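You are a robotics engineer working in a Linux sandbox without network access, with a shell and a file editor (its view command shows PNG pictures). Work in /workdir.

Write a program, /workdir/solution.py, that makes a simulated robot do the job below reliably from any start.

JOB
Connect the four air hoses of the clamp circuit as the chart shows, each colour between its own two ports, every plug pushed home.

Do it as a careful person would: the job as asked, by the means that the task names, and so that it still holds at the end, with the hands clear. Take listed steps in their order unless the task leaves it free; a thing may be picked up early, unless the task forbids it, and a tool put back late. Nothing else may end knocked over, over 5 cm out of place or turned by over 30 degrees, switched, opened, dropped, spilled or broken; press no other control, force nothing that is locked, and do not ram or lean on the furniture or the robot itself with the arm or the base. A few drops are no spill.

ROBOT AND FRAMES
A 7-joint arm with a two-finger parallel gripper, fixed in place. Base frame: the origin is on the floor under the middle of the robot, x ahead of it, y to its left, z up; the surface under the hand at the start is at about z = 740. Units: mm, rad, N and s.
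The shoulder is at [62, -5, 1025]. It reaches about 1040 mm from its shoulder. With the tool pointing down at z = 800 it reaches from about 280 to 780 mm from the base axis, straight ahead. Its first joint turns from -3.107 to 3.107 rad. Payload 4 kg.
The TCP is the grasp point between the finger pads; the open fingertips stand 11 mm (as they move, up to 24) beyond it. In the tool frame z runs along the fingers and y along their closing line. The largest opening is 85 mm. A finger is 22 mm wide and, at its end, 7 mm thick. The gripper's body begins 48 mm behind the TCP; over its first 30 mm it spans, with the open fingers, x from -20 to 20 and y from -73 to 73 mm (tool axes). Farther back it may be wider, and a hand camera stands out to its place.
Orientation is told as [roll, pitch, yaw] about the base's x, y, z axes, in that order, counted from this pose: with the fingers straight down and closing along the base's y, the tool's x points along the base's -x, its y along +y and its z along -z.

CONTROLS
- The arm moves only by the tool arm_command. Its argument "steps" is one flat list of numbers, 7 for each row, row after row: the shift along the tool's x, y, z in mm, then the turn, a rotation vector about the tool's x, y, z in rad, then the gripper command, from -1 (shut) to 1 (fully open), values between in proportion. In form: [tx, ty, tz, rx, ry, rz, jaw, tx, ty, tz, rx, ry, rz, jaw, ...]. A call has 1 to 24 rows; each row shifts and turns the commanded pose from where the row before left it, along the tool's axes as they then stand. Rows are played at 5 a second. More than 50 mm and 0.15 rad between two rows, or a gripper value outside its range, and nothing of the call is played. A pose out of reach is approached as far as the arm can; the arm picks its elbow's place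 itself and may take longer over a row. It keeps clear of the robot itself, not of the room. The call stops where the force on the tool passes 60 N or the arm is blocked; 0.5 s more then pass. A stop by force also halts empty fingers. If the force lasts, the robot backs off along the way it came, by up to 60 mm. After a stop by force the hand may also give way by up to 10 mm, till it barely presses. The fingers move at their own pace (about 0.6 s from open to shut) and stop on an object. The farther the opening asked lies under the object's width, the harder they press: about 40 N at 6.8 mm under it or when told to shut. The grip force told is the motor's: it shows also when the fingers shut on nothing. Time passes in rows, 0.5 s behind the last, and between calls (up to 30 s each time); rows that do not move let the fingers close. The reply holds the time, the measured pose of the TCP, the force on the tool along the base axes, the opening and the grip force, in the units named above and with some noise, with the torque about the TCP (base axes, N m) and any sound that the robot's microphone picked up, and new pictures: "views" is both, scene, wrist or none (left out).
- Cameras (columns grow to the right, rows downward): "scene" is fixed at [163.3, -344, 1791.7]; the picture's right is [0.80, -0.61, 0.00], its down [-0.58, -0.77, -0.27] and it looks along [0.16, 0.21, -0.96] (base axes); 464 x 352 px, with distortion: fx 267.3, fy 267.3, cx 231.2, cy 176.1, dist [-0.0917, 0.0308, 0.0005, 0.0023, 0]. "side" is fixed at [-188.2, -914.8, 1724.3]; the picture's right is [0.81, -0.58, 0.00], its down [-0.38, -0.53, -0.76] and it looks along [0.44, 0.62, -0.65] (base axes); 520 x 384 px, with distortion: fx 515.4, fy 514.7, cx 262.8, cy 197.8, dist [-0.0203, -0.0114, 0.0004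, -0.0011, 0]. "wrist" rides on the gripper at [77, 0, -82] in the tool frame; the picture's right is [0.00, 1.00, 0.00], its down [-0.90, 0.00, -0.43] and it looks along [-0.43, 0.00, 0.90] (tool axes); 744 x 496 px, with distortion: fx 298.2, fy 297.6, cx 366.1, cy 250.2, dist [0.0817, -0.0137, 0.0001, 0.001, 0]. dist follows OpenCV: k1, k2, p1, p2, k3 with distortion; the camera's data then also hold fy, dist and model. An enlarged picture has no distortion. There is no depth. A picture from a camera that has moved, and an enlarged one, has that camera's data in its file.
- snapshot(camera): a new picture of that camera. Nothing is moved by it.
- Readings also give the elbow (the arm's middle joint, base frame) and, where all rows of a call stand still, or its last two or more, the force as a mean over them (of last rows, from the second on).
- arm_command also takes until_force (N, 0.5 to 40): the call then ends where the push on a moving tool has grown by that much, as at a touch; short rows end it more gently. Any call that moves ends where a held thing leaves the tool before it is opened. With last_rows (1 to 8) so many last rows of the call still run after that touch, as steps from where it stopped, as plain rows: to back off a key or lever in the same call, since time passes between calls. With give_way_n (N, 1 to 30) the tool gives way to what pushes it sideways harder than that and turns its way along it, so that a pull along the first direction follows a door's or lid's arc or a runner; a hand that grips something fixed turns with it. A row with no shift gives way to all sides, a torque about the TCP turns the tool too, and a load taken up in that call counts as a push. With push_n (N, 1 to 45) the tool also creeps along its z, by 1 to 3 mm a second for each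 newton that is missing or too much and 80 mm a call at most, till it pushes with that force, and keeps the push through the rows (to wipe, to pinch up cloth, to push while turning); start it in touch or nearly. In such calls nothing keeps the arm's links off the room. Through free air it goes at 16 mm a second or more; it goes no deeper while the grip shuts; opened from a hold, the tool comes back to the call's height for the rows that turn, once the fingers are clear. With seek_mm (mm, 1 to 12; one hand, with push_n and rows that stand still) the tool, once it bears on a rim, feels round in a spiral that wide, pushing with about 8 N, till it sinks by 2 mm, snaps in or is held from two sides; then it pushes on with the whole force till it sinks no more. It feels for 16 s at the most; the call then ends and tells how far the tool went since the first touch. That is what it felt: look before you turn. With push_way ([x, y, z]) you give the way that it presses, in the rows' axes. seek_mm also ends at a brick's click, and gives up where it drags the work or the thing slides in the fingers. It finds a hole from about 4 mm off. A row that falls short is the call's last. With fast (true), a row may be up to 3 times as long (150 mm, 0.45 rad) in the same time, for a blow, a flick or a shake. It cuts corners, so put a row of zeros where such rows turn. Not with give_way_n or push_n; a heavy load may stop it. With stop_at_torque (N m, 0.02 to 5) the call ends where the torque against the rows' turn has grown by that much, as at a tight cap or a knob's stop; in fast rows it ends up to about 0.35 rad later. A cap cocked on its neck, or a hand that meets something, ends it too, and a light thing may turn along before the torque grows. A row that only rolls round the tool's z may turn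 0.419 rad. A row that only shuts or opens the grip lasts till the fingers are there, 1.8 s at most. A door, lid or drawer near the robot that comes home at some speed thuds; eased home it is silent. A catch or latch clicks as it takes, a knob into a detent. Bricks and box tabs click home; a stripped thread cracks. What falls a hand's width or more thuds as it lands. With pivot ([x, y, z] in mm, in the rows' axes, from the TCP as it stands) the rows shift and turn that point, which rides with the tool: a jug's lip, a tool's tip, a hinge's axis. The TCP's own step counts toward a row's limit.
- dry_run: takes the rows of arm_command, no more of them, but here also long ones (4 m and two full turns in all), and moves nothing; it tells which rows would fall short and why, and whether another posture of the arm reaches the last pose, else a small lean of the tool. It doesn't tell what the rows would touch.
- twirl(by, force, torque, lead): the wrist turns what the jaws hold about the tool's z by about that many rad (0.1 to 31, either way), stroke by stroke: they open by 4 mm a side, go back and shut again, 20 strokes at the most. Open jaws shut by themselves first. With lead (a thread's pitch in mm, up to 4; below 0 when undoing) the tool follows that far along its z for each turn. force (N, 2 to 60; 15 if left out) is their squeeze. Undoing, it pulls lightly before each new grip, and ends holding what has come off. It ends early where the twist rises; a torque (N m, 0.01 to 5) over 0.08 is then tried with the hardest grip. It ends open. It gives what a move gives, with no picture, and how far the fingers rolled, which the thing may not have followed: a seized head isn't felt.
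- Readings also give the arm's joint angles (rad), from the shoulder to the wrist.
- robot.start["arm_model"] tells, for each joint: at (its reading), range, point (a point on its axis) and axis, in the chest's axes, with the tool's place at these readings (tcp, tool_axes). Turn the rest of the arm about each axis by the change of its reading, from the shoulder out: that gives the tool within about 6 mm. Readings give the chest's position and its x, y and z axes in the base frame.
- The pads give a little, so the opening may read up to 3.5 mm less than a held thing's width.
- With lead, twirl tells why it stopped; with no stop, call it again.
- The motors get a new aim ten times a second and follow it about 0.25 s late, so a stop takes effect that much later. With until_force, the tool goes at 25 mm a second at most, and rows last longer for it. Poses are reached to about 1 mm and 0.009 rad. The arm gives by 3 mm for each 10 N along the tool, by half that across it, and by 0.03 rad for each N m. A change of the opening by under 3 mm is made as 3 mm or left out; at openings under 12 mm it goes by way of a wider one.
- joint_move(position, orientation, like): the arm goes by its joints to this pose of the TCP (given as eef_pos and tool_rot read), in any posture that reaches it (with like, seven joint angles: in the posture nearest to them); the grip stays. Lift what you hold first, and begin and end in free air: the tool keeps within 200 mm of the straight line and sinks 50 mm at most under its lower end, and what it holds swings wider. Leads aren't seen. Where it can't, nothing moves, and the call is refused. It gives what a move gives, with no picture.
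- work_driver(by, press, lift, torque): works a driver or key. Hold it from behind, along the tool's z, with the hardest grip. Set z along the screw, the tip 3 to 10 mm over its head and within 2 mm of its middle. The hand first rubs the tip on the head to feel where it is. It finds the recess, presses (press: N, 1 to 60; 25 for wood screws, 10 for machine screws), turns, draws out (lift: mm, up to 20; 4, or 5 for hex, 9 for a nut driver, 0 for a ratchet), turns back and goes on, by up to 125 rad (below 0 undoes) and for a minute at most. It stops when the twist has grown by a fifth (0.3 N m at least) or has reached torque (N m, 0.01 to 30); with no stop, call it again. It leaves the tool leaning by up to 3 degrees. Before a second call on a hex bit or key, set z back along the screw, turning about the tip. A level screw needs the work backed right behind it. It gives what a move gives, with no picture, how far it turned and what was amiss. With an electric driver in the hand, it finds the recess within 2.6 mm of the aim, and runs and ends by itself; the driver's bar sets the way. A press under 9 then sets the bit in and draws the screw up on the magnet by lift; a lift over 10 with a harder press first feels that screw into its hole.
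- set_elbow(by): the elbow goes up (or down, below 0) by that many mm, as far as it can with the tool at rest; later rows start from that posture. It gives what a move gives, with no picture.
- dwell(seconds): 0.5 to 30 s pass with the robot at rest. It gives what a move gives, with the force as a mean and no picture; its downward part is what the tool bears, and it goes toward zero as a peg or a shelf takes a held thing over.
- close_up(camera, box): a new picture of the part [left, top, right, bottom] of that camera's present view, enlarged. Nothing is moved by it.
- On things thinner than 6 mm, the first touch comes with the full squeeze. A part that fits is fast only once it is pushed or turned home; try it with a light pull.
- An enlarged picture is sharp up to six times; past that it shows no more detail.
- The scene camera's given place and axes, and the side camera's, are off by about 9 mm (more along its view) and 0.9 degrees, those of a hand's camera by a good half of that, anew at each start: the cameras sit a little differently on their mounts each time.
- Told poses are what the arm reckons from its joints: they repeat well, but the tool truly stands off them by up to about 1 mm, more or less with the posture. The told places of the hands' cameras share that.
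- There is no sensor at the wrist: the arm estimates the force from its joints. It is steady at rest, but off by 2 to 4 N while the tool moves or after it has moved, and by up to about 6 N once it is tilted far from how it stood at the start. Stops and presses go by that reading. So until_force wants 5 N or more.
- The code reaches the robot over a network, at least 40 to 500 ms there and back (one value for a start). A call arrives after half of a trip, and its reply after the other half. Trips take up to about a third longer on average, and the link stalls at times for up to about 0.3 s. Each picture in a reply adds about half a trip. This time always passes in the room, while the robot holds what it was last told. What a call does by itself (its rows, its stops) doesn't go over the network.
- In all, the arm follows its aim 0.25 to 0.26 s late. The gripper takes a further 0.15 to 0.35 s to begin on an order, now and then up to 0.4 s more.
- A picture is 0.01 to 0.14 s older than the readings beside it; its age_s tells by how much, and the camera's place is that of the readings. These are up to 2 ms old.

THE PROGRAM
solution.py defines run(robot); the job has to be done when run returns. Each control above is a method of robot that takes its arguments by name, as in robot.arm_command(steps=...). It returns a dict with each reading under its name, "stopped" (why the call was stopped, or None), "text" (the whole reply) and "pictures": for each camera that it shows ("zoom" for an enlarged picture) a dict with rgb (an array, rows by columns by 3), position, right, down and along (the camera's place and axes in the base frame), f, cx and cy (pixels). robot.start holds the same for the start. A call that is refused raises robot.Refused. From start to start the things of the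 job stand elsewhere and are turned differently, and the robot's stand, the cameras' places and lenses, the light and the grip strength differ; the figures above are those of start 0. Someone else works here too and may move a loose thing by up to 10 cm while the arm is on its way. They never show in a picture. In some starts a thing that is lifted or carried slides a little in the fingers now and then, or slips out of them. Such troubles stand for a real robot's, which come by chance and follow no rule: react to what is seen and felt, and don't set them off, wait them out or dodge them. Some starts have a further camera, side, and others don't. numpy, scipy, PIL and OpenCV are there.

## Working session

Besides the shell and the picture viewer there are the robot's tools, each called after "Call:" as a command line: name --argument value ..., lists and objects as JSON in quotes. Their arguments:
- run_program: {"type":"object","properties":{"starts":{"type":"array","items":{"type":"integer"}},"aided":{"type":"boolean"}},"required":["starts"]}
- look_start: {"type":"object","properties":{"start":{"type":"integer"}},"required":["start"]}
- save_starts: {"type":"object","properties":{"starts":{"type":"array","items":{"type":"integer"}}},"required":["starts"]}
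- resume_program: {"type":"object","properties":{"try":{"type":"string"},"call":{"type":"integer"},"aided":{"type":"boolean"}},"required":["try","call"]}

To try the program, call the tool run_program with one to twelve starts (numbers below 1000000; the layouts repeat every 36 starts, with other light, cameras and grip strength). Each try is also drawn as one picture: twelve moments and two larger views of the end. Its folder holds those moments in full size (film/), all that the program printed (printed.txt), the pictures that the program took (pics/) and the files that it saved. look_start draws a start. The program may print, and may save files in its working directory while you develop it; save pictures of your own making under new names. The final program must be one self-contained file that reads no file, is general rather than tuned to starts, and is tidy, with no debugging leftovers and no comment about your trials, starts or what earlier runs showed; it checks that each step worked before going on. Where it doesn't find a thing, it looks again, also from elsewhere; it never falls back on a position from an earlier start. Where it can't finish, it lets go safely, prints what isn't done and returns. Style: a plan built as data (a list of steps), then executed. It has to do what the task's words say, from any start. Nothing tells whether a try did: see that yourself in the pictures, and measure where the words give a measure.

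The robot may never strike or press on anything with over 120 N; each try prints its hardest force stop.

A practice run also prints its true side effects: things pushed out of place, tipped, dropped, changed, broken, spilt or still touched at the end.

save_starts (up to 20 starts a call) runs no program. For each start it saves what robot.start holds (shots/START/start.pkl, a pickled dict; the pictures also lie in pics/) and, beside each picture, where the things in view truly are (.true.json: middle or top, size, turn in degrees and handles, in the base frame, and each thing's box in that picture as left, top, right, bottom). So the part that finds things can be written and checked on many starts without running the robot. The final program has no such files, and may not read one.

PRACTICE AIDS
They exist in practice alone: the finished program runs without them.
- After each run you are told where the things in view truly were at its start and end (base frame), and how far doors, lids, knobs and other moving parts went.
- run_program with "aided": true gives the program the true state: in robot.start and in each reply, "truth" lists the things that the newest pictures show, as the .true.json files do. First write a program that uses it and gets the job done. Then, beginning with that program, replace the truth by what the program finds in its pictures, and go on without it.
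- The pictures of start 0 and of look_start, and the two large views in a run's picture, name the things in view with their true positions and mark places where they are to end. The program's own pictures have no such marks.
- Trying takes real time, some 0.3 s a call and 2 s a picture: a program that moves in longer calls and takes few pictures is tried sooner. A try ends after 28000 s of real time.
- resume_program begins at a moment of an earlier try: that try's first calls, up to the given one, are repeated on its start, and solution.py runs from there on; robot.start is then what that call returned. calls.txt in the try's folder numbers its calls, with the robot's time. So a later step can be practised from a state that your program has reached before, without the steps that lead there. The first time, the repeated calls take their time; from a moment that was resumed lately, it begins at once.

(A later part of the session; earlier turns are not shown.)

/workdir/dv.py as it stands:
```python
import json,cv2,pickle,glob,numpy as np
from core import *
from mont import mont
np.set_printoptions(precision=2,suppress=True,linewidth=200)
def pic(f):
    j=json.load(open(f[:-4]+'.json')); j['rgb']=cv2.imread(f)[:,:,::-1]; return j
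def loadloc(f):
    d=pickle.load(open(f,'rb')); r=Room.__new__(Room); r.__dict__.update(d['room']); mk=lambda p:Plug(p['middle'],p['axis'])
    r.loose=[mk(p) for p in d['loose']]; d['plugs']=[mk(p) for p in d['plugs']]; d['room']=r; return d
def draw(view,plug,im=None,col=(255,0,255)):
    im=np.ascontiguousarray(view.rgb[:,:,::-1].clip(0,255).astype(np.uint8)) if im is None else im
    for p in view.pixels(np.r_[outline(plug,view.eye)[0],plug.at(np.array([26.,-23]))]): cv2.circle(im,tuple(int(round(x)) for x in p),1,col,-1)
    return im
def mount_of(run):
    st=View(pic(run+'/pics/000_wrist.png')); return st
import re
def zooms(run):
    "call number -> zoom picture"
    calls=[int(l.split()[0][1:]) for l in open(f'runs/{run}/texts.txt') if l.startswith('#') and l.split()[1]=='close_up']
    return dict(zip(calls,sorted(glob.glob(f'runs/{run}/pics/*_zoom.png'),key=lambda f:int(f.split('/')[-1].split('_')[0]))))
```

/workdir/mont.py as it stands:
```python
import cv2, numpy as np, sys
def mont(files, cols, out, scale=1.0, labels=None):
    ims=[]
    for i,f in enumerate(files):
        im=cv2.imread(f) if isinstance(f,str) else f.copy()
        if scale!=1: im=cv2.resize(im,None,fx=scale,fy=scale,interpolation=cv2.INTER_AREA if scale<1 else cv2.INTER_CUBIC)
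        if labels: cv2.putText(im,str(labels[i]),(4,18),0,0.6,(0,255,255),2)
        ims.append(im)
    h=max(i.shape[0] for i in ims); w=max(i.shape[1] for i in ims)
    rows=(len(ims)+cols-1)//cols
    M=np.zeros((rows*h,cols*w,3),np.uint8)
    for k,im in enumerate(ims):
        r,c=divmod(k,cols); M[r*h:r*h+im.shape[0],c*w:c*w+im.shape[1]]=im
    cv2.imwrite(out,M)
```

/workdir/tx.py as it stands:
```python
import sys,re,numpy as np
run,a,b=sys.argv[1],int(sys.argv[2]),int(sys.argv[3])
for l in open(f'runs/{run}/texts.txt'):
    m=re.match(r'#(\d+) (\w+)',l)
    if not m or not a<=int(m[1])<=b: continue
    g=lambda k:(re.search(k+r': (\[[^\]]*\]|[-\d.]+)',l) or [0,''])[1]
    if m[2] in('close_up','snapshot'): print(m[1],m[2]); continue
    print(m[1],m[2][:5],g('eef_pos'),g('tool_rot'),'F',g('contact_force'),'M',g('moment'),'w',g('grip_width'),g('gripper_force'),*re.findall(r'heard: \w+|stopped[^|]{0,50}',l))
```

```bash
cd /workdir && python3 tx.py 029_start13 14 38 | cut -c1-170 | sed -E 's/\[[-0-9., ]*\] F/F/; s/M \[[^]]*\]//'; grep held runs/030_start7/log.txt | cut -c1-130;  grep held runs/029_start13/log.txt | cut -c1-130; python3 -c "
from dv import *
z=zooms('029_start13'); k=list(z)[:4]
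z2=zooms('030_start7'); k2=list(z2)[:4]
mont([z[n] for n in k]+[z2[n] for n in k2],4,'v/a.png',0.45,k+k2)"
```

```text
14 arm_c [392.5, -42.3, 827.2] F [0.3, -0.1, 40.2]  w 14.8 37.6
15 arm_c [392.6, -42.5, 826.3] F [0.0, 0.2, 43.7]  w 14.8 36.7
16 arm_c [392.5, -42.4, 826.1] F [0.9, -1.3, 48.0]  w 14.8 36.7
17 arm_c [392.4, -42.6, 825.5] F [0.6, -0.8, 50.9]  w 14.8 36.7
18 arm_c [392.1, -43.6, 829.4] F [3.4, -3.5, -11.0]  w 14.8 37.1
19 arm_c [392.1, -43.4, 830.0] F [1.0, -2.3, 10.7]  w 14.8 36.8
20 arm_c [391.9, -43.7, 830.2] F [3.1, -0.9, -1.8]  w 14.8 37.3
21 close_up
22 close_up
23 arm_c [391.8, -43.7, 830.2] F [0.5, -1.9, 1.4]  w 24.8 0.1
24 arm_c [392.6, -43.6, 832.0] F [-0.1, -2.7, 3.1]  w 24.8 0.0
25 arm_c [392.7, -43.7, 832.0] F [0.2, -2.8, 3.0]  w 14.8 37.0
26 arm_c [392.7, -43.6, 831.8] F [0.3, -1.8, 13.7]  w 14.8 36.6
27 arm_c [393.0, -43.2, 830.8] F [-0.4, -1.7, 22.6]  w 14.8 37.1
28 arm_c [392.7, -43.0, 829.0] F [0.2, -2.1, 30.1]  w 14.8 37.0
29 arm_c [392.7, -42.9, 828.9] F [-0.1, -2.2, 35.6]  w 14.8 36.6
30 arm_c [392.7, -42.9, 828.5] F [-0.6, -1.8, 40.3]  w 14.8 37.0
31 arm_c [392.6, -42.9, 828.3] F [-0.8, -1.8, 43.4]  w 14.8 36.8
32 arm_c [392.1, -43.0, 827.3] F [0.0, -2.8, 45.4]  w 14.8 36.7
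33 arm_c [392.1, -43.1, 826.1] F [-0.1, -2.9, 48.5]  w 14.8 37.2
34 arm_c [392.5, -43.1, 820.9] F [0.1, -2.6, 40.0]  w 14.8 36.6
35 arm_c [392.3, -43.4, 822.9] F [4.1, -3.7, -6.3]  w 14.8 37.4
36 arm_c [392.3, -43.3, 822.8] F [3.0, -3.2, 3.0]  w 14.8 37.0
37 arm_c [392.2, -43.2, 825.5] F [1.0, -3.1, 8.6]  w 14.8 36.3 stopped in row 3: the force on the tool changed by as muc
38 arm_c [392.4, -43.0, 825.3] F [0.9, -3.1, 15.4]  w 14.8 36.9
#1 722s  held d [ 0.2  0.  -0.7] taken [-5.67, 0.0, 19.83] lean 33.8 err [-1.8 -2.3  1.2] tilt 4
#3 724s  held d [ 1.   0.  -1.7] taken [-5.67, 0.0, 19.83] lean 26.6 err [-3.1 -3.2  2.3] tilt 7
#12 737s  held d [ 1.2  0.  -1.7] taken [-5.67, 0.0, 19.83] lean 27.2 err [-2.4 -2.1  2.7] tilt 15
#23 759s  held d [ 1.1  0.  -1.7] taken [-5.67, 0.0, 19.83] lean 27.0 err [-2.3 -2.8  2. ] tilt 14
#31 770s  held d [ 1.   0.  -1.5] taken [-5.67, 0.0, 19.83] lean 27.6 err [-2.8 -2.6  2.5] tilt 14
#39 781s  held d [ 0.9  0.  -1.5] taken [-5.67, 0.0, 19.83] lean 27.7 err [-2.4 -2.2  2.5] tilt 14
#54 804s  held d [ 0.1  0.  -0.5] taken [-5.67, 0.0, 19.83] lean 32.1 err [-1.8 -1.8  1. ] tilt 11
#55 804s  held d [ 0.   0.  -0.4] taken [-5.67, 0.0, 19.83] lean 32.5 err [-1.8 -1.8  0.9] tilt 11
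#1 914s  held d [-0.1  0.   1.2] taken [-5.73, 0.0, 20.14] lean 37.6 err [-0.4 -1.  -0.6] tilt 1
#5 923s  held d [-0.1  0.   1.3] taken [-5.73, 0.0, 20.14] lean 38.2 err [-0.2 -0.9 -0.6] tilt 2
#21 940s  held d [-0.1  0.   0.5] taken [-5.73, 0.0, 20.14] lean 39.1 err [-0.6 -0.4 -0.5] tilt 1
#22 940s  held d [-0.1  0.   0.5] taken [-5.73, 0.0, 20.14] lean 39.0 err [-0.6 -0.4 -0.4] tilt 1
```

View /workdir/v/a.png

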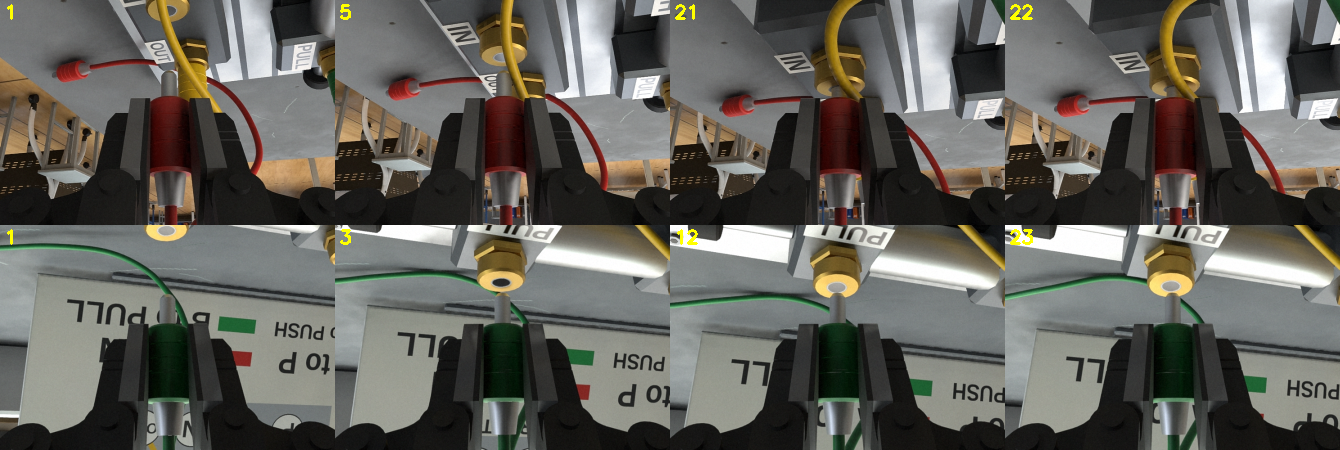

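```bash
cd /workdir && cat > t45.py <<'EOF'
import re,glob,numpy as np
rows=[]
for f in sorted(glob.glob('runs/02[68]_start*/log.txt')+glob.glob('runs/01[89]_start*/log.txt')+glob.glob('runs/020_start[89]/log.txt')):
    cur=None
    for l in open(f):
        if 'locate' in l: col=l.split()[3]
        m=re.match(r'  plan (\w+) az (-?\d+).*lean (\d+)',l)
        if m: cur=dict(f=f[5:-8],col=col[0],port=m[1],az=int(m[2]),lean=int(m[3]),seq=[],miss=0); rows.append(cur)
        m=re.search(r'#(\d+).* held .*lean ([\d.]+) .*tilt (\d+)',l)
        if m and cur: cur['seq'].append((int(m[1]),round(float(m[2])-cur['lean']),int(m[3])))
        if cur and 'press False' in l: cur['miss']+=1
rows=[r for r in rows if len(r['seq'])>1]
A=np.array([[r['seq'][0][1],r['seq'][0][2],r['seq'][1][1],r['seq'][1][2]] for r in rows])
print(len(A),'tilt before',np.bincount(A[:,1]),'after',np.bincount(A[:,3]))
print('meas dev',np.percentile(A[:,2],[0,5,25,50,75,95,100]))
for r in rows:
    if r['miss'] or r['seq'][0][2]>3 or r['seq'][1][2]>4 or abs(r['seq'][1][1])>5: print(r['f'],r['col'],r['port'],r['az'],r['lean'],r['seq'][:3],r['miss'])
EOF
python3 t45.py
```

```text
160 tilt before [37 71  6  9  4 11  7  4  3  1  1  0  4  0  0  0  1  0  0  1] after [32 76 23  8 11  5  1  1  1  0  0  0  0  0  0  0  0  0  1  0  1]
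meas dev [-18.    -5.    -1.     0.     2.     8.05  57.  ]
018_start1 y PUSH -120 45 [(106, 0, 7), (108, -1, 7)] 0
018_start1 b P 135 55 [(325, 0, 5), (327, 0, 4)] 0
018_start1 g PULL 165 45 [(386, -1, 3), (388, -1, 4), (395, -1, 4)] 7
018_start1 r A 105 45 [(598, -1, 4), (600, -1, 3)] 0
018_start18 g PULL 180 35 [(295, 1, 6), (297, 1, 5)] 0
018_start18 r IN 75 35 [(395, 2, 5), (397, 1, 4)] 0
018_start6 y OUT 90 45 [(49, 0, 5), (51, 0, 4)] 0
018_start6 b AIR 150 35 [(173, 2, 7), (175, 2, 5)] 0
018_start6 b P -120 55 [(218, 0, 19), (220, 1, 18), (226, 0, 18)] 8
018_start6 g B 75 35 [(379, -6, 9), (381, -7, 3)] 0
019_start0 g PULL 165 35 [(251, -1, 0), (253, -18, 1), (260, -1, 18)] 1
019_start12 y PUSH 75 45 [(95, -6, 6), (97, -5, 0), (127, -9, 0)] 0
019_start12 b P 30 55 [(198, 5, 1), (200, 4, 5), (211, 3, 5)] 7
019_start12 g PULL -120 55 [(570, -3, 0), (572, -3, 4), (581, -3, 3)] 3
019_start12 r IN 90 35 [(641, 4, 5), (643, 4, 1)] 0
019_start12 r A 0 35 [(679, 14, 6), (681, 15, 20), (697, 22, 20)] 2
019_start12 r A 0 35 [(891, -8, 12), (893, -8, 5), (904, -8, 5)] 3
019_start19 g PULL 135 35 [(369, -1, 1), (371, 57, 1), (383, -1, 1)] 1
019_start19 g B -150 55 [(434, 50, 2), (436, -4, 2), (444, -5, 6)] 5
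019_start19 r A 60 45 [(640, -7, 8), (642, -7, 1)] 0
019_start2 y OUT -75 35 [(103, 11, 12), (105, 11, 1), (122, 22, 2)] 2
019_start2 g B 75 35 [(338, 2, 1), (340, 35, 1), (357, 1, 9)] 1
019_start2 r A 60 45 [(450, 4, 2), (452, -2, 5), (469, 3, 3)] 8
020_start8 y PUSH -90 45 [(118, 3, 4), (120, 3, 1)] 0
020_start9 b AIR -135 35 [(147, 4, 5), (149, 4, 2)] 0
020_start9 r IN 105 35 [(312, 12, 12), (314, 16, 4), (333, 12, 3)] 1
020_start9 r A 60 35 [(365, 16, 16), (367, 16, 0)] 0
026_start3 b AIR 30 45 [(193, -5, 6), (195, -5, 2)] 0
026_start3 r A 30 35 [(392, -5, 8), (394, -7, 4)] 0
026_start4 g PULL -165 35 [(375, -4, 6), (377, -5, 2)] 0
026_start4 g B -135 45 [(460, -7, 6), (462, -7, 1)] 0
026_start4 r A 75 45 [(550, -6, 5), (552, -2, 1), (563, -4, 3)] 1
026_start5 r A 60 55 [(411, -4, 4), (413, -4, 1)] 0
026_start7 g PULL -165 35 [(236, 0, 4), (238, 0, 4), (246, -7, 6)] 5
028_start10 y PUSH -60 55 [(83, -10, 8), (85, -9, 2)] 0
028_start13 y OUT 75 35 [(63, 6, 5), (65, 6, 0)] 0
028_start13 b AIR 150 35 [(171, 6, 6), (173, 11, 4)] 0
028_start13 g PULL -165 35 [(288, 3, 5), (290, 2, 3)] 0
028_start13 r IN 75 35 [(373, 3, 0), (375, 3, 1), (392, 4, 1)] 12
028_start15 g PULL 150 55 [(244, 2, 7), (246, 2, 6), (254, 2, 6)] 4
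028_start15 r A 90 45 [(587, -7, 0), (589, 0, 8)] 0
028_start16 y PUSH -75 45 [(79, 3, 5), (81, 3, 2)] 0
028_start16 b AIR -105 35 [(152, 5, 5), (154, 4, 1)] 0
028_start16 g PULL -180 45 [(240, 3, 5), (242, 3, 1)] 0
028_start16 g B 60 35 [(275, 10, 12), (277, 9, 3)] 0
028_start16 r IN -90 35 [(340, 6, 3), (342, 6, 0), (349, 5, 0)] 10
028_start16 r A 15 45 [(579, 9, 10), (581, 8, 1)] 0
028_start17 r A 15 35 [(461, 5, 7), (463, 6, 2)] 0
```

```bash
cd /workdir && ls && ls src && wc -l src/[a-g]_*.py && cat build.sh && cat src/g_job.py
```

```text
a.txt
after.txt
after_B.txt
b.txt
before.txt
before_B.txt
brief.sh
build.sh
cal0.pkl
core.py
dv.py
e1.py
e2.py
e3.py
e4.py
e5.py
e6.py
e7.py
e8.py
e9.py
ed.py
exp_head.py
g2.py
g3.py
geo1.py
hv.py
k1.py
k2.py
lib.py
lm.py
mont.py
pics
runs
shots
show.sh
solution.py
src
src_v1
src_v2
src_v3
src_v4
src_v5
start0
t1.py
t10.py
t11.py
t12.py
t13.py
t14.py
t15.py
t16.py
t17.py
t18.py
t19.py
t2.py
t20.py
t21.py
t22.py
t23.py
t24.py
t25.py
t26.py
t27.py
t3.py
t30.py
t31.py
t32.py
t33.py
t34.py
t35.py
t36.py
t37.py
t38.py
t39.py
t4.py
t40.py
t41.py
t42.py
t43.py
t44.py
t45.py
t5.py
t6.py
t7.py
t8.py
t9.py
tx.py
v
a_base.py
b_board.py
c_plugs.py
d_room.py
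dev.py
e_arm.py
f_plan.py
g_job.py
p2.py
peek.py
s1.py
w1.py
x1.py
x_survey.py
  276 src/a_base.py
  119 src/b_board.py
  329 src/c_plugs.py
  136 src/d_room.py
  109 src/e_arm.py
  404 src/f_plan.py
  459 src/g_job.py
 1832 total
#!/bin/bash
# build.sh [dev]
cd /workdir
cat src/a_base.py src/b_board.py src/c_plugs.py src/d_room.py src/e_arm.py src/f_plan.py src/g_job.py > core.py
cp core.py solution.py
if [ -n "$1" ]; then cat src/$1.py >> solution.py; fi
python3 -c "import solution"
# ------------------------------------------------------------------ the job
PUSH_LIMIT, SNAG, TOUCH = 48.0, 15.0, 8.0 # N: the hardest push on a plug, the hardest pull on a hose, a touch
CLEAR = 250.0                             # over the bench: higher than a connected hose can be lifted
ON_SLEEVE, ON_HOSE = (12.5, 17.0), (1.0, 7.0)                          # what the opening reads
TRIES = 10                                # moves for each plug
# Where a stem is aimed, push after push: mm from the bore towards the hand and to its left.
AIMS = [(0, 0), (0, 0), (0, 0), (2.5, 0), (-2.5, 0), (0, 0), (5, 0), (-5, 0), (0, 2), (0, -2)]


class Job:
    """The steps of the job and what is known about the bench."""

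    def __init__(self, robot):
        self.arm = Arm(robot)
        self.joints = self.arm.joints
        self.column = self.joints.points[1]
        self.room = None
        self.colours = None               # a hose's two ports -> its colour
        self.taken = self.held = None     # the gripped plug in the tool frame, when taken and when last seen
        self.trail = []                   # tool poses since the last pick
        self.hints = {}                   # colour -> where its loose plugs were last
        self.sweeps = {port: [] for port in PORTS}            # the sides from which it was swept

    # ---- getting about
    def travel(self, q, exactly=True):
        """Over the things on the bench to this posture."""
        arm, room = self.arm, self.room
        count = 2 + int(np.abs(q - arm.q).max() / 0.12)
        line = self.joints.forward(np.linspace(arm.q, q, count))[0]
        line[0] = arm.tool
        for height in (200, 170, 140) if room else ():
            over = line.copy()
            over[:, 2, 3] = over[:, 2, 3].clip(room.bench + height)
            way = cut_up([line[0], *over, line[-1]], 45, 0.14)
            trail, margin = self.joints.follow(arm.q[None], way[None])
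            if (margin[0] > min(0.02, self.joints.margin(arm.q) - 0.02) and np.abs(trail[0, -1] - q).max() < 1.3
                    and np.min(room.clearance(way[2::2], arm.opening), initial=99) > 15
                    and room.arm_clearance(self.joints.forward(trail[0])[1]).min() > 8):
                arm.move(*way, stride=46)
                break
        if gap(arm.tool, line[-1])[0] > 10 or np.abs(arm.q - q).max() > (0.15 if exactly else 0.7):
            if not arm.swing(q):
                raise Trouble("the arm did not get where it was sent")

    def go_to_see(self, target, lean, distance, roll=None):
        """Brings the camera to look at the target, leaning from straight down. Tells whether it can."""
        rolls = (bearing(target - self.column) if roll is None else roll) + np.array([0, 0.4, -0.4, 0.9, -0.9])
        for share in (1.0, 0.7, 0.4):
            direction = unit(share * np.r_[lean, 0] - UP)
            goals = np.array([self.arm.sight_pose(target, direction, distance, r) for r in rolls])
            if self.room and self.room.seated:
                goals[:, :3, 3] += np.outer((self.room.bench + 190 - goals[:, 2, 3]).clip(0), direction / direction[2])
            options = []
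            for swivel in SWIVELS:
                q, margin = self.joints.solve(goals, swivel)
                cost = np.abs(rolls - rolls[0]) + abs(swivel) + 3 * (0.3 - margin).clip(0)
                options += [(cost[i], i, q[i]) for i in np.nonzero(margin > 0.08)[0]]
            for _, i, q in sorted(options, key=lambda option: option[0]):
                if not self.room or np.min(self.room.clearance(goals[i:i + 1], self.arm.opening)) > 25:
                    self.travel(q, exactly=False)
                    return True
        return False

    def rise(self, touch=TOUCH):
        """Straight up over the hoses. Tells whether nothing held the hand back."""
        arm = self.arm
        arm.move(raised(arm.tool, max(0, self.room.bench + CLEAR - arm.tool[2, 3])), stride=15, touch=touch)
        return not arm.held_back

    def withdraw(self):
        """Opens the fingers a little and takes the hand up; sideways first if a hose lies over it."""
        arm, room = self.arm, self.room
        arm.grip(GRIP_OPENING)
        if arm.tool[2, 3] > room.bench + CLEAR - 10:
            return
        low = backed(arm.tool, 25)
        arm.move(low, stride=15, touch=TOUCH)
        if not arm.held_back and self.rise():
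            return
        slack = raised(low, max(-20, arm.tool[2, 3] - low[2, 3] - 30))
        for angle in bearing(-low[:3, 2]) + np.array([0.5, 0, -0.5, 1]) * np.pi:
            way = np.array([shifted(slack, far * heading(angle)) for far in range(0, 131, 10)])
            free = np.minimum(*room.clearance(way, GRIP_OPENING)) > 4
            arm.move(slack, stride=15, touch=SNAG)
            arm.move(way[free[1:].cumprod().sum()], stride=15, touch=TOUCH)
            aside = arm.tool
            if not arm.held_back and self.rise():
                return
            arm.move(aside, stride=15, touch=SNAG)
        arm.move(slack, stride=15, touch=SNAG)
        self.rise(touch=40)

    # ---- the board
    def survey(self):
        """Finds the board and calibrates the hand camera on its ports."""
        ahead = 0.5 * bearing(self.arm.tool[:3, 3]) - 0.2
        for turned, radius in itertools.product((0, -0.6, 0.6, -1.2, 1.2), (460, 600)):
            if self.go_to_see(radius * heading(ahead + turned) + BENCH_Z * UP, (0, 0), 400):
                views = [self.arm.look()]
                board, count = match_board(ring_places(views[0], BENCH_Z + PORT_HEIGHT))
                if count >= 5 and self.measure_board(board, views):
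                    return
                self.room = None
        raise Trouble("the board was not found")

    def measure_board(self, board, views):
        self.room = Room(board, {}, self.column)
        for place, lean, distance, roll in SURVEY_VIEWS:
            if self.go_to_see(carried(board, place), board[:2, :2] @ lean, distance, bearing(board[:3, 0]) + roll):
                views.append(self.arm.look())
        result = calibrate(views, board, self.joints)
        if result is None:
            return False
        self.arm.fix, self.arm.offsets, board, ports = result
        self.room = room = Room(board, ports, self.column)
        for colour in HUES:
            self.take_hint(colour, views[::-1])
            flat = np.concatenate([view.at_height(Tint(view, colour, board).ridge(), room.bench + HOSE_RADIUS)
                                   for view in views[-2:]])
            room.hoses[colour] = thinned(flat[room.is_open(flat, 10) & (room.distance(flat, False) > 15)])
        return True

    def read_chart(self):
        """Learns from the chart's legend which colour goes between which ports."""
        board = self.room.board
        middle = carried(board, np.mean(list(LEGEND.values()), axis=0))
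        for lean, distance in itertools.product(((0.4, 0), (0.4, 0.4), (0.4, -0.4)), (330, 420)):
            if self.go_to_see(middle, board[:2, :2] @ lean, distance, bearing(board[:3, 0])):
                self.colours = read_legend(self.arm.look(), board)
                if self.colours:
                    return
        raise Trouble("the chart could not be read")

    # ---- finding plugs
    def take_hint(self, colour, views):
        """Notes where the first of the views that shows loose plugs of this colour has them."""
        room = self.room
        for view in views:
            pixels = Tint(view, colour, room.board).blobs(room.bench + 10)
            for port in room.seated:
                seated = room.home(port).middle
                pixels = pixels[np.linalg.norm(pixels - view.pixels(seated), axis=1) * view.depth(seated) / view.f[0] > 13]
            places = view.at_height(pixels, room.bench + 10)
            if len(places := places[room.is_open(places)]):
                self.hints[colour] = places[np.linalg.norm(places - places[0], axis=1) < 150].mean(axis=0)
                return True
        return False

    def observe(self, target, slant=0.33):
        """Looks at the target from three sides and learns how the hoses lie there. Gives each colour's tints."""
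        room, out, views = self.room, (target - self.column)[:2], []
        for angle in (2.1, 0, -2.1):
            lean = unit(out) * np.clip((np.linalg.norm(out) - 520) / 800, -0.3, 0.3)
            if self.go_to_see(target, lean + slant * heading(bearing(out) + angle)[:2], 300):
                views.append(self.arm.look_closely(target, 150))
        tints = {colour: [Tint(view, colour, room.board) for view in views] for colour in HUES}
        for colour, cloud in room.hoses.items() if len(views) > 1 else ():
            in_sight = np.all([view.shows(view.pixels(cloud)) for view in views], axis=0)
            cloud = np.r_[cloud[~in_sight], hose_points(tints[colour], room.board)]
            room.hoses[colour] = cloud[room.is_open(cloud)]
        return tints

    def loose_plugs(self, tints):
        room = self.room
        return [room.settled(plug) for plug in find_plugs(tints, room.board)
                if not any(room.stands_in(plug, port) for port in room.seated)]

    def locate(self, colour, anchor):
        """The loose plugs of this colour, none if only its hose is seen, and the pictures' tints."""
        room = self.room
        for search in [None, None, *SEARCH_VIEWS]:
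            if search and self.go_to_see(carried(room.board, search), (0, 0), 420):
                self.take_hint(colour, [self.arm.look()])
            if colour not in self.hints:
                continue
            tints = self.observe(self.hints.pop(colour))
            if plugs := self.loose_plugs(tints[colour])[:2 if anchor is None else 1]:
                self.hints[colour] = np.mean([plug.middle for plug in plugs], axis=0)
                room.loose = [plug for other in HUES if other != colour for plug in self.loose_plugs(tints[other])]
                for plug in plugs:
                    cloud = room.hoses[colour]
                    room.hoses[colour] = cloud[rod_distance(cloud, plug.at(-15), plug.at(20)) > 13]
                return plugs, tints[colour]
            if not search:
                self.take_hint(colour, [tint.view for tint in tints[colour]])
        if anchor is not None:
            self.observe(anchor)
        if len(cloud := room.hoses[colour]) < 20:
            raise Trouble("it was not found")
        self.observe(cloud.mean(axis=0))
        return [], []

    def inspect(self, planner):
        """Tells whether both plugs of a hose are home. One that stands too high is pushed again."""
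        room, colour = self.room, planner.colour
        tints = self.observe(np.mean([room.home(port).middle for port in planner.ports], axis=0), slant=0.95)[colour]
        if not tints:
            raise Trouble("its ports cannot be looked at")
        for port in planner.ports:
            height = height_over(room.home(port), tints)
            if height is None:
                self.hints[colour] = room.home(port).middle
                del room.seated[port]
                raise Trouble(f"its plug is not in {port}")
            if height > 2.5:
                self.finish(planner, port, height)
                return False
        return True

    # ---- handling a plug
    def pick(self, colour, grasp, tints=()):
        """Takes the hose or the plug; a plug that was found in these tints gets a last look from just over it."""
        arm, room = self.arm, self.room
        arm.opening = GRIP_OPENING
        self.travel(grasp.q_high)
        if not arm.move(backed(grasp.tool, HOVER), stride=25):
            raise Trouble("the way down to it is blocked")
        goal = backed(grasp.tool, -1.5 if grasp.stub else 0)
        if tints and not grasp.stub:
            close = Tint(arm.look_closely(grasp.plug.middle, 35), colour, room.board)
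            plug, _ = fit_sleeve(grasp.plug, [*tints, close, close], (3, 1.5, 1))
            if agreement(plug, close) < 0.6:                  # nudged since the first look
                plug, _ = fit_sleeve(grasp.plug, [close], (6, 3, 1.5, 1), level=True)
            if agreement(plug, close) < 0.4 or plug.off(grasp.plug)[0] > 7:
                raise Trouble("the plug is not seen where it was")
            goal = pose_holding(grasp.held, room.settled(plug), grasp.side)
        arm.move(backed(goal, 14))
        arm.move(goal, stride=5, touch=TOUCH)
        if gap(arm.tool, goal)[0] > 4:
            raise Trouble("the fingers met something on the way down")
        arm.grip(0)
        short = (goal[:3, 3] - arm.tool[:3, 3]) @ goal[:3, :3]
        self.held = self.taken = Plug(grasp.held.middle + short * [1, 0, 1], grasp.held.axis)
        self.check_grip(ON_HOSE if grasp.stub else ON_SLEEVE)
        self.trail = [arm.tool]
        room.hoses[colour] = np.zeros((0, 3))

    def check_grip(self, widths=ON_SLEEVE):
        if not widths[0] < self.arm.reading["grip_width"] < widths[1]:
            raise Trouble("it is not between the fingers as it should be")

    def carry(self, colour, grasp, way):
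        """Along the way, as long as the grip holds and the hose runs free."""
        for leg in np.split(way, range(LEG - 2, len(way), LEG)):
            arrived = self.arm.move(*leg, stride=28, touch=SNAG)
            self.hints[colour] = np.r_[carried(self.arm.tool, grasp.held.middle)[:2], self.room.bench + 10]
            self.check_grip(ON_HOSE if grasp.stub else ON_SLEEVE)
            if not arrived:
                raise Trouble("it caught on something")
            self.trail += list(leg)

    def look_at_held(self, colour):
        """Measures the plug between the fingers. Gives the picture, or None if the plug is hidden."""
        self.check_grip()
        view = self.arm.look_closely(carried(self.arm.tool, self.taken.at(9)), 42)
        held = measure_held(self.taken, self.arm.tool_in(view), Tint(view, colour, self.room.board))
        self.held = held or self.held
        return held and view

    def bore_in(self, view, port):
        """The port's place, moved onto the line on which the picture shows its bore."""
        place = self.room.ports[port]
        pixel = view and bore_pixel(view, brass(view), place, 3)
        if pixel is None:
            return place
        ray = view.rays([pixel])[0]
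        return view.eye + ray * ((place - view.eye) @ ray)

    def press(self, bore):
        """Pushes straight down, taking out side forces. Tells whether it snapped and how deep the stem got."""
        arm, rest = self.arm, self.arm.force
        load, snapped = np.zeros(3), False
        for _ in range(24):
            step = np.r_[0.25 * load[:2], -4 if load[2] < 20 else -2]
            arm.play([arm.row(step / 2)] * 2 + [np.zeros(6)])
            load, snapped = arm.force - rest, arm.heard("snap")
            depth = bore[2] - carried(arm.tool, self.held.at(STEM_END))[2]
            missed = (load[2] > 12 and depth < 1) or (load[2] > 28 and depth < 4)
            if snapped or missed or load[2] > PUSH_LIMIT or depth > STEM_LENGTH + 2.5 or arm.reading["stopped"]:
                break
        for _ in range(3):
            if abs(load[2]) > 4:
                arm.play([arm.row(load * [0.15, 0.15, 0.55] / 2)] * 2 + [np.zeros(6)])
                load, snapped = arm.force - rest, snapped or arm.heard("snap")
        self.check_grip()
        return snapped, depth

    def stem_pose(self, place, side):
        """The tool pose with the held plug's stem ending here, and the plug as upright as there is room for."""
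        for share in (1.0, 0.6, 0.3, 0.0):
            axis = share * self.held.axis + (1 - share) * self.taken.axis
            tool = pose_holding(Plug(self.held.at(STEM_END), axis), Plug(place, -UP), side)
            if self.room.clearance(raised(tool, -20)[None], HOLD_OPENING)[1][0] > 4:
                break
        return tool

    def hoses_over(self, place, radius):
        """How many hose points a plug would meet as it comes down to this place."""
        return np.sum(rod_distance(self.room.cloud(), place + 8 * UP, place + 50 * UP) < radius)

    def sweep(self, port, side):
        """Brings the stem down beside the port and across its top, to push hoses off it. Each time from a new side."""
        arm, top, options = self.arm, self.room.ports[port], []
        on_top = self.stem_pose(top, side)
        for angle, far in itertools.product(AZIMUTHS[::2], (32, 18)):
            way = [shifted(on_top, out * heading(angle) + height * UP)
                   for out, height in ((0, 50), (far, 50), (far, 25), (far, 1.5), (-0.4 * far, 1.5))]
            fingers, rest = self.room.clearance(np.array(way), HOLD_OPENING)
            if fingers.min() > 1 and rest.min() > 4:
                used = sum(np.cos(angle - old) + 1 for old in self.sweeps[port])
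                options.append((self.hoses_over(top + far * heading(angle), 18) + 12 * used - far / 4, angle, way))
        if options:
            _, angle, way = min(options, key=lambda option: option[0])
            self.sweeps[port].append(angle)
            arm.move(*way, stride=8, touch=TOUCH)
            arm.move(raised(arm.tool, 4), raised(on_top, 7), stride=8, touch=TOUCH)

    def insert(self, colour, port, side):
        """From over the port: aims the stem at the bore and pushes it in. Tells whether the plug snapped home."""
        arm, bore, towards = self.arm, self.room.ports[port], unit(side * [1, 1, 0])
        self.look_at_held(colour)
        for count, (further, aside) in enumerate(AIMS):
            if count % 3 == 2 or (self.hoses_over(bore, 12) > 1 and not self.sweeps[port]):
                self.sweep(port, side)
            arm.move(self.stem_pose(bore + 7 * UP, side), stride=12, touch=10)
            bore = self.bore_in(self.look_at_held(colour), port)
            aim = bore + further * towards + aside * np.cross(UP, towards) + 3 * UP
            for _ in range(3):
                if np.linalg.norm(carried(arm.tool, self.held.at(STEM_END)) - aim) > 0.8:
                    arm.move(self.stem_pose(aim, side))
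            snapped, depth = self.press(bore)
            if snapped:
                return True
            if depth > 4 and self.look_at_held(colour) is not None:
                sleeve = self.held.moved(arm.tool).at(SLEEVE_HALF) - bore
                if np.linalg.norm(sleeve[:2]) < 3.5 and sleeve[2] < STEM_LENGTH - 3:
                    return False
            arm.move(raised(arm.tool, max(0, depth) + 4), stride=12)
        raise Trouble("the stem did not find the bore")

    def push_again(self, colour, grasp, port, side):
        """With the stem in the bore: takes a new grip and pushes. Tells whether the plug snapped home."""
        arm, home = self.arm, self.room.home(port)
        short = carried(arm.tool, self.held.middle)[2] - home.middle[2] if self.look_at_held(colour) else 5.0
        arm.grip(GRIP_OPENING)
        arm.move(raised(pose_holding(grasp.held, home, side), np.clip(short, 0, 7)))
        arm.grip(0)
        self.taken = self.held = grasp.held
        self.check_grip()
        return self.press(self.room.ports[port])[0]

    def holds_fast(self):
        """Whether the plug stays in its port under a light pull; if not, it is left in the hand over the port."""
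        arm, start = self.arm, self.arm.tool
        arm.move(raised(start, STEM_LENGTH + 7), stride=5, touch=SNAG)
        self.check_grip()
        return arm.held_back and arm.move(start, stride=5)

    def seat(self, colour, grasp, port, inside=False):
        """Gets the held plug home from over the port or from inside it, and lets go."""
        arm, side = self.arm, -self.arm.tool[:3, 2]
        for _ in range(4):
            snapped = self.press(self.room.ports[port])[0] if inside else self.insert(colour, port, side)
            if snapped or self.push_again(colour, grasp, port, side) or self.holds_fast():
                break
            self.sweep(port, side)
            inside = False
        else:
            raise Trouble(f"its plug does not go home in {port}")
        self.room.seated[port], self.trail = colour, []
        arm.grip(GRIP_OPENING)
        arm.move(shifted(arm.tool, 45 * side), stride=12, touch=SNAG)

    def finish(self, planner, port, height):
        """Takes a plug that stands in this port, so far above its home, and seats it."""
        self.room.seated.pop(port, None)
        self.hints[planner.colour] = self.room.home(port).middle
        grasp = planner.finishing(port, height)
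        self.pick(planner.colour, grasp)
        self.seat(planner.colour, grasp, port, inside=True)

    def lay_down(self, goal):
        """Sets down what is held and opens as far as there is room, so that the hose cannot wedge it in the fingers."""
        arm = self.arm
        arm.move(goal, stride=6, touch=TOUCH)
        self.trail = []
        roomy = [opening for opening in (55, 45, 35) if np.min(self.room.clearance(raised(arm.tool, 3)[None], opening)) > 2]
        arm.grip(max(roomy, default=GRIP_OPENING))
        arm.move(backed(arm.tool, 30), stride=15, touch=TOUCH)

    def put_back(self, colour):
        """Takes what the fingers still hold back to where it lay."""
        if self.trail and self.arm.reading["grip_width"] > ON_HOSE[0]:
            start = self.trail[0]
            if self.arm.move(*self.trail[:0:-1], backed(start, 25), touch=SNAG):
                self.hints[colour] = start[:3, 3]
                self.lay_down(raised(start, 1))
        self.trail = []

    def advance(self, planner):
        """Brings a plug of the planner's hose home, or to a better place for that."""
        colour = planner.colour
        plugs, tints = self.locate(colour, planner.anchor)
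        for plug, port in itertools.product(plugs, planner.free_ports):
            if self.room.stands_in(plug, port) and abs(plug.axis[2]) > 0.9:
                return self.finish(planner, port, plug.middle[2] - self.room.home(port).middle[2])
        move = planner.next_move(plugs)
        self.pick(colour, move.grasp, tints)
        if move.port is None:
            self.carry(colour, move.grasp, move.way[2:-4])
            self.lay_down(move.way[-1])
        else:
            self.carry(colour, move.grasp, move.way[2:-LEG])
            planner.seatings.append((move.port, bearing(-move.way[-1, :3, 2])))
            self.seat(colour, move.grasp, move.port)
            planner.forget()
        if move.spot:
            self.hints[colour] = move.spot.middle

    def connect(self, *ports):
        """Sees to it that the hose for these two ports has a plug home in each."""
        colour = self.colours[ports]
        planner = Planner(self.room, self.joints, colour, ports)
        for _ in range(2 * TRIES):
            try:
                if planner.free_ports:
                    self.advance(planner)
                elif self.inspect(planner):
                    return
            except Trouble as trouble:
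                print(f"{colour} hose: {trouble}")
                self.put_back(colour)
            self.withdraw()
            if planner.rounds >= TRIES:
                break
        raise Trouble(f"the {colour} hose is not connected")


# Looks at the board: place and lean in the board frame, the camera's distance and roll.
SURVEY_VIEWS = [((40, -40, 58), (0, 0), 230, 0), ((40, -40, 58), (0, 0.5), 230, 1.5), ((40, -40, 58), (0.5, 0), 230, 0),
                ((40, -40, 58), (0, -0.5), 230, -1.5), ((0, 220, 0), (0.1, 0), 360, 0), ((0, -320, 0), (0.1, 0), 360, 0)]
SEARCH_VIEWS = [(0, -50, 0), (0, -350, 0), (0, 250, 0), (150, -50, 0), (100, -500, 0), (100, 380, 0)]

# The second round looks at every hose again and mends what the later ones disturbed.
PLAN = [(Job.survey,), (Job.read_chart,), *[(Job.connect, *ports) for ports in 2 * [*LEGEND]], (Job.withdraw,)]


def run(robot):
    job, undone = Job(robot), {}
    for step in PLAN:
        action, *arguments = step
        try:
            action(job, *arguments)
            undone.pop(step, None)
        except Trouble as trouble:
            undone[step] = trouble
            if job.colours is None:
                break
    print("Not done: " + "; ".join(map(str, undone.values())) if undone else "All four hoses are connected.")
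```

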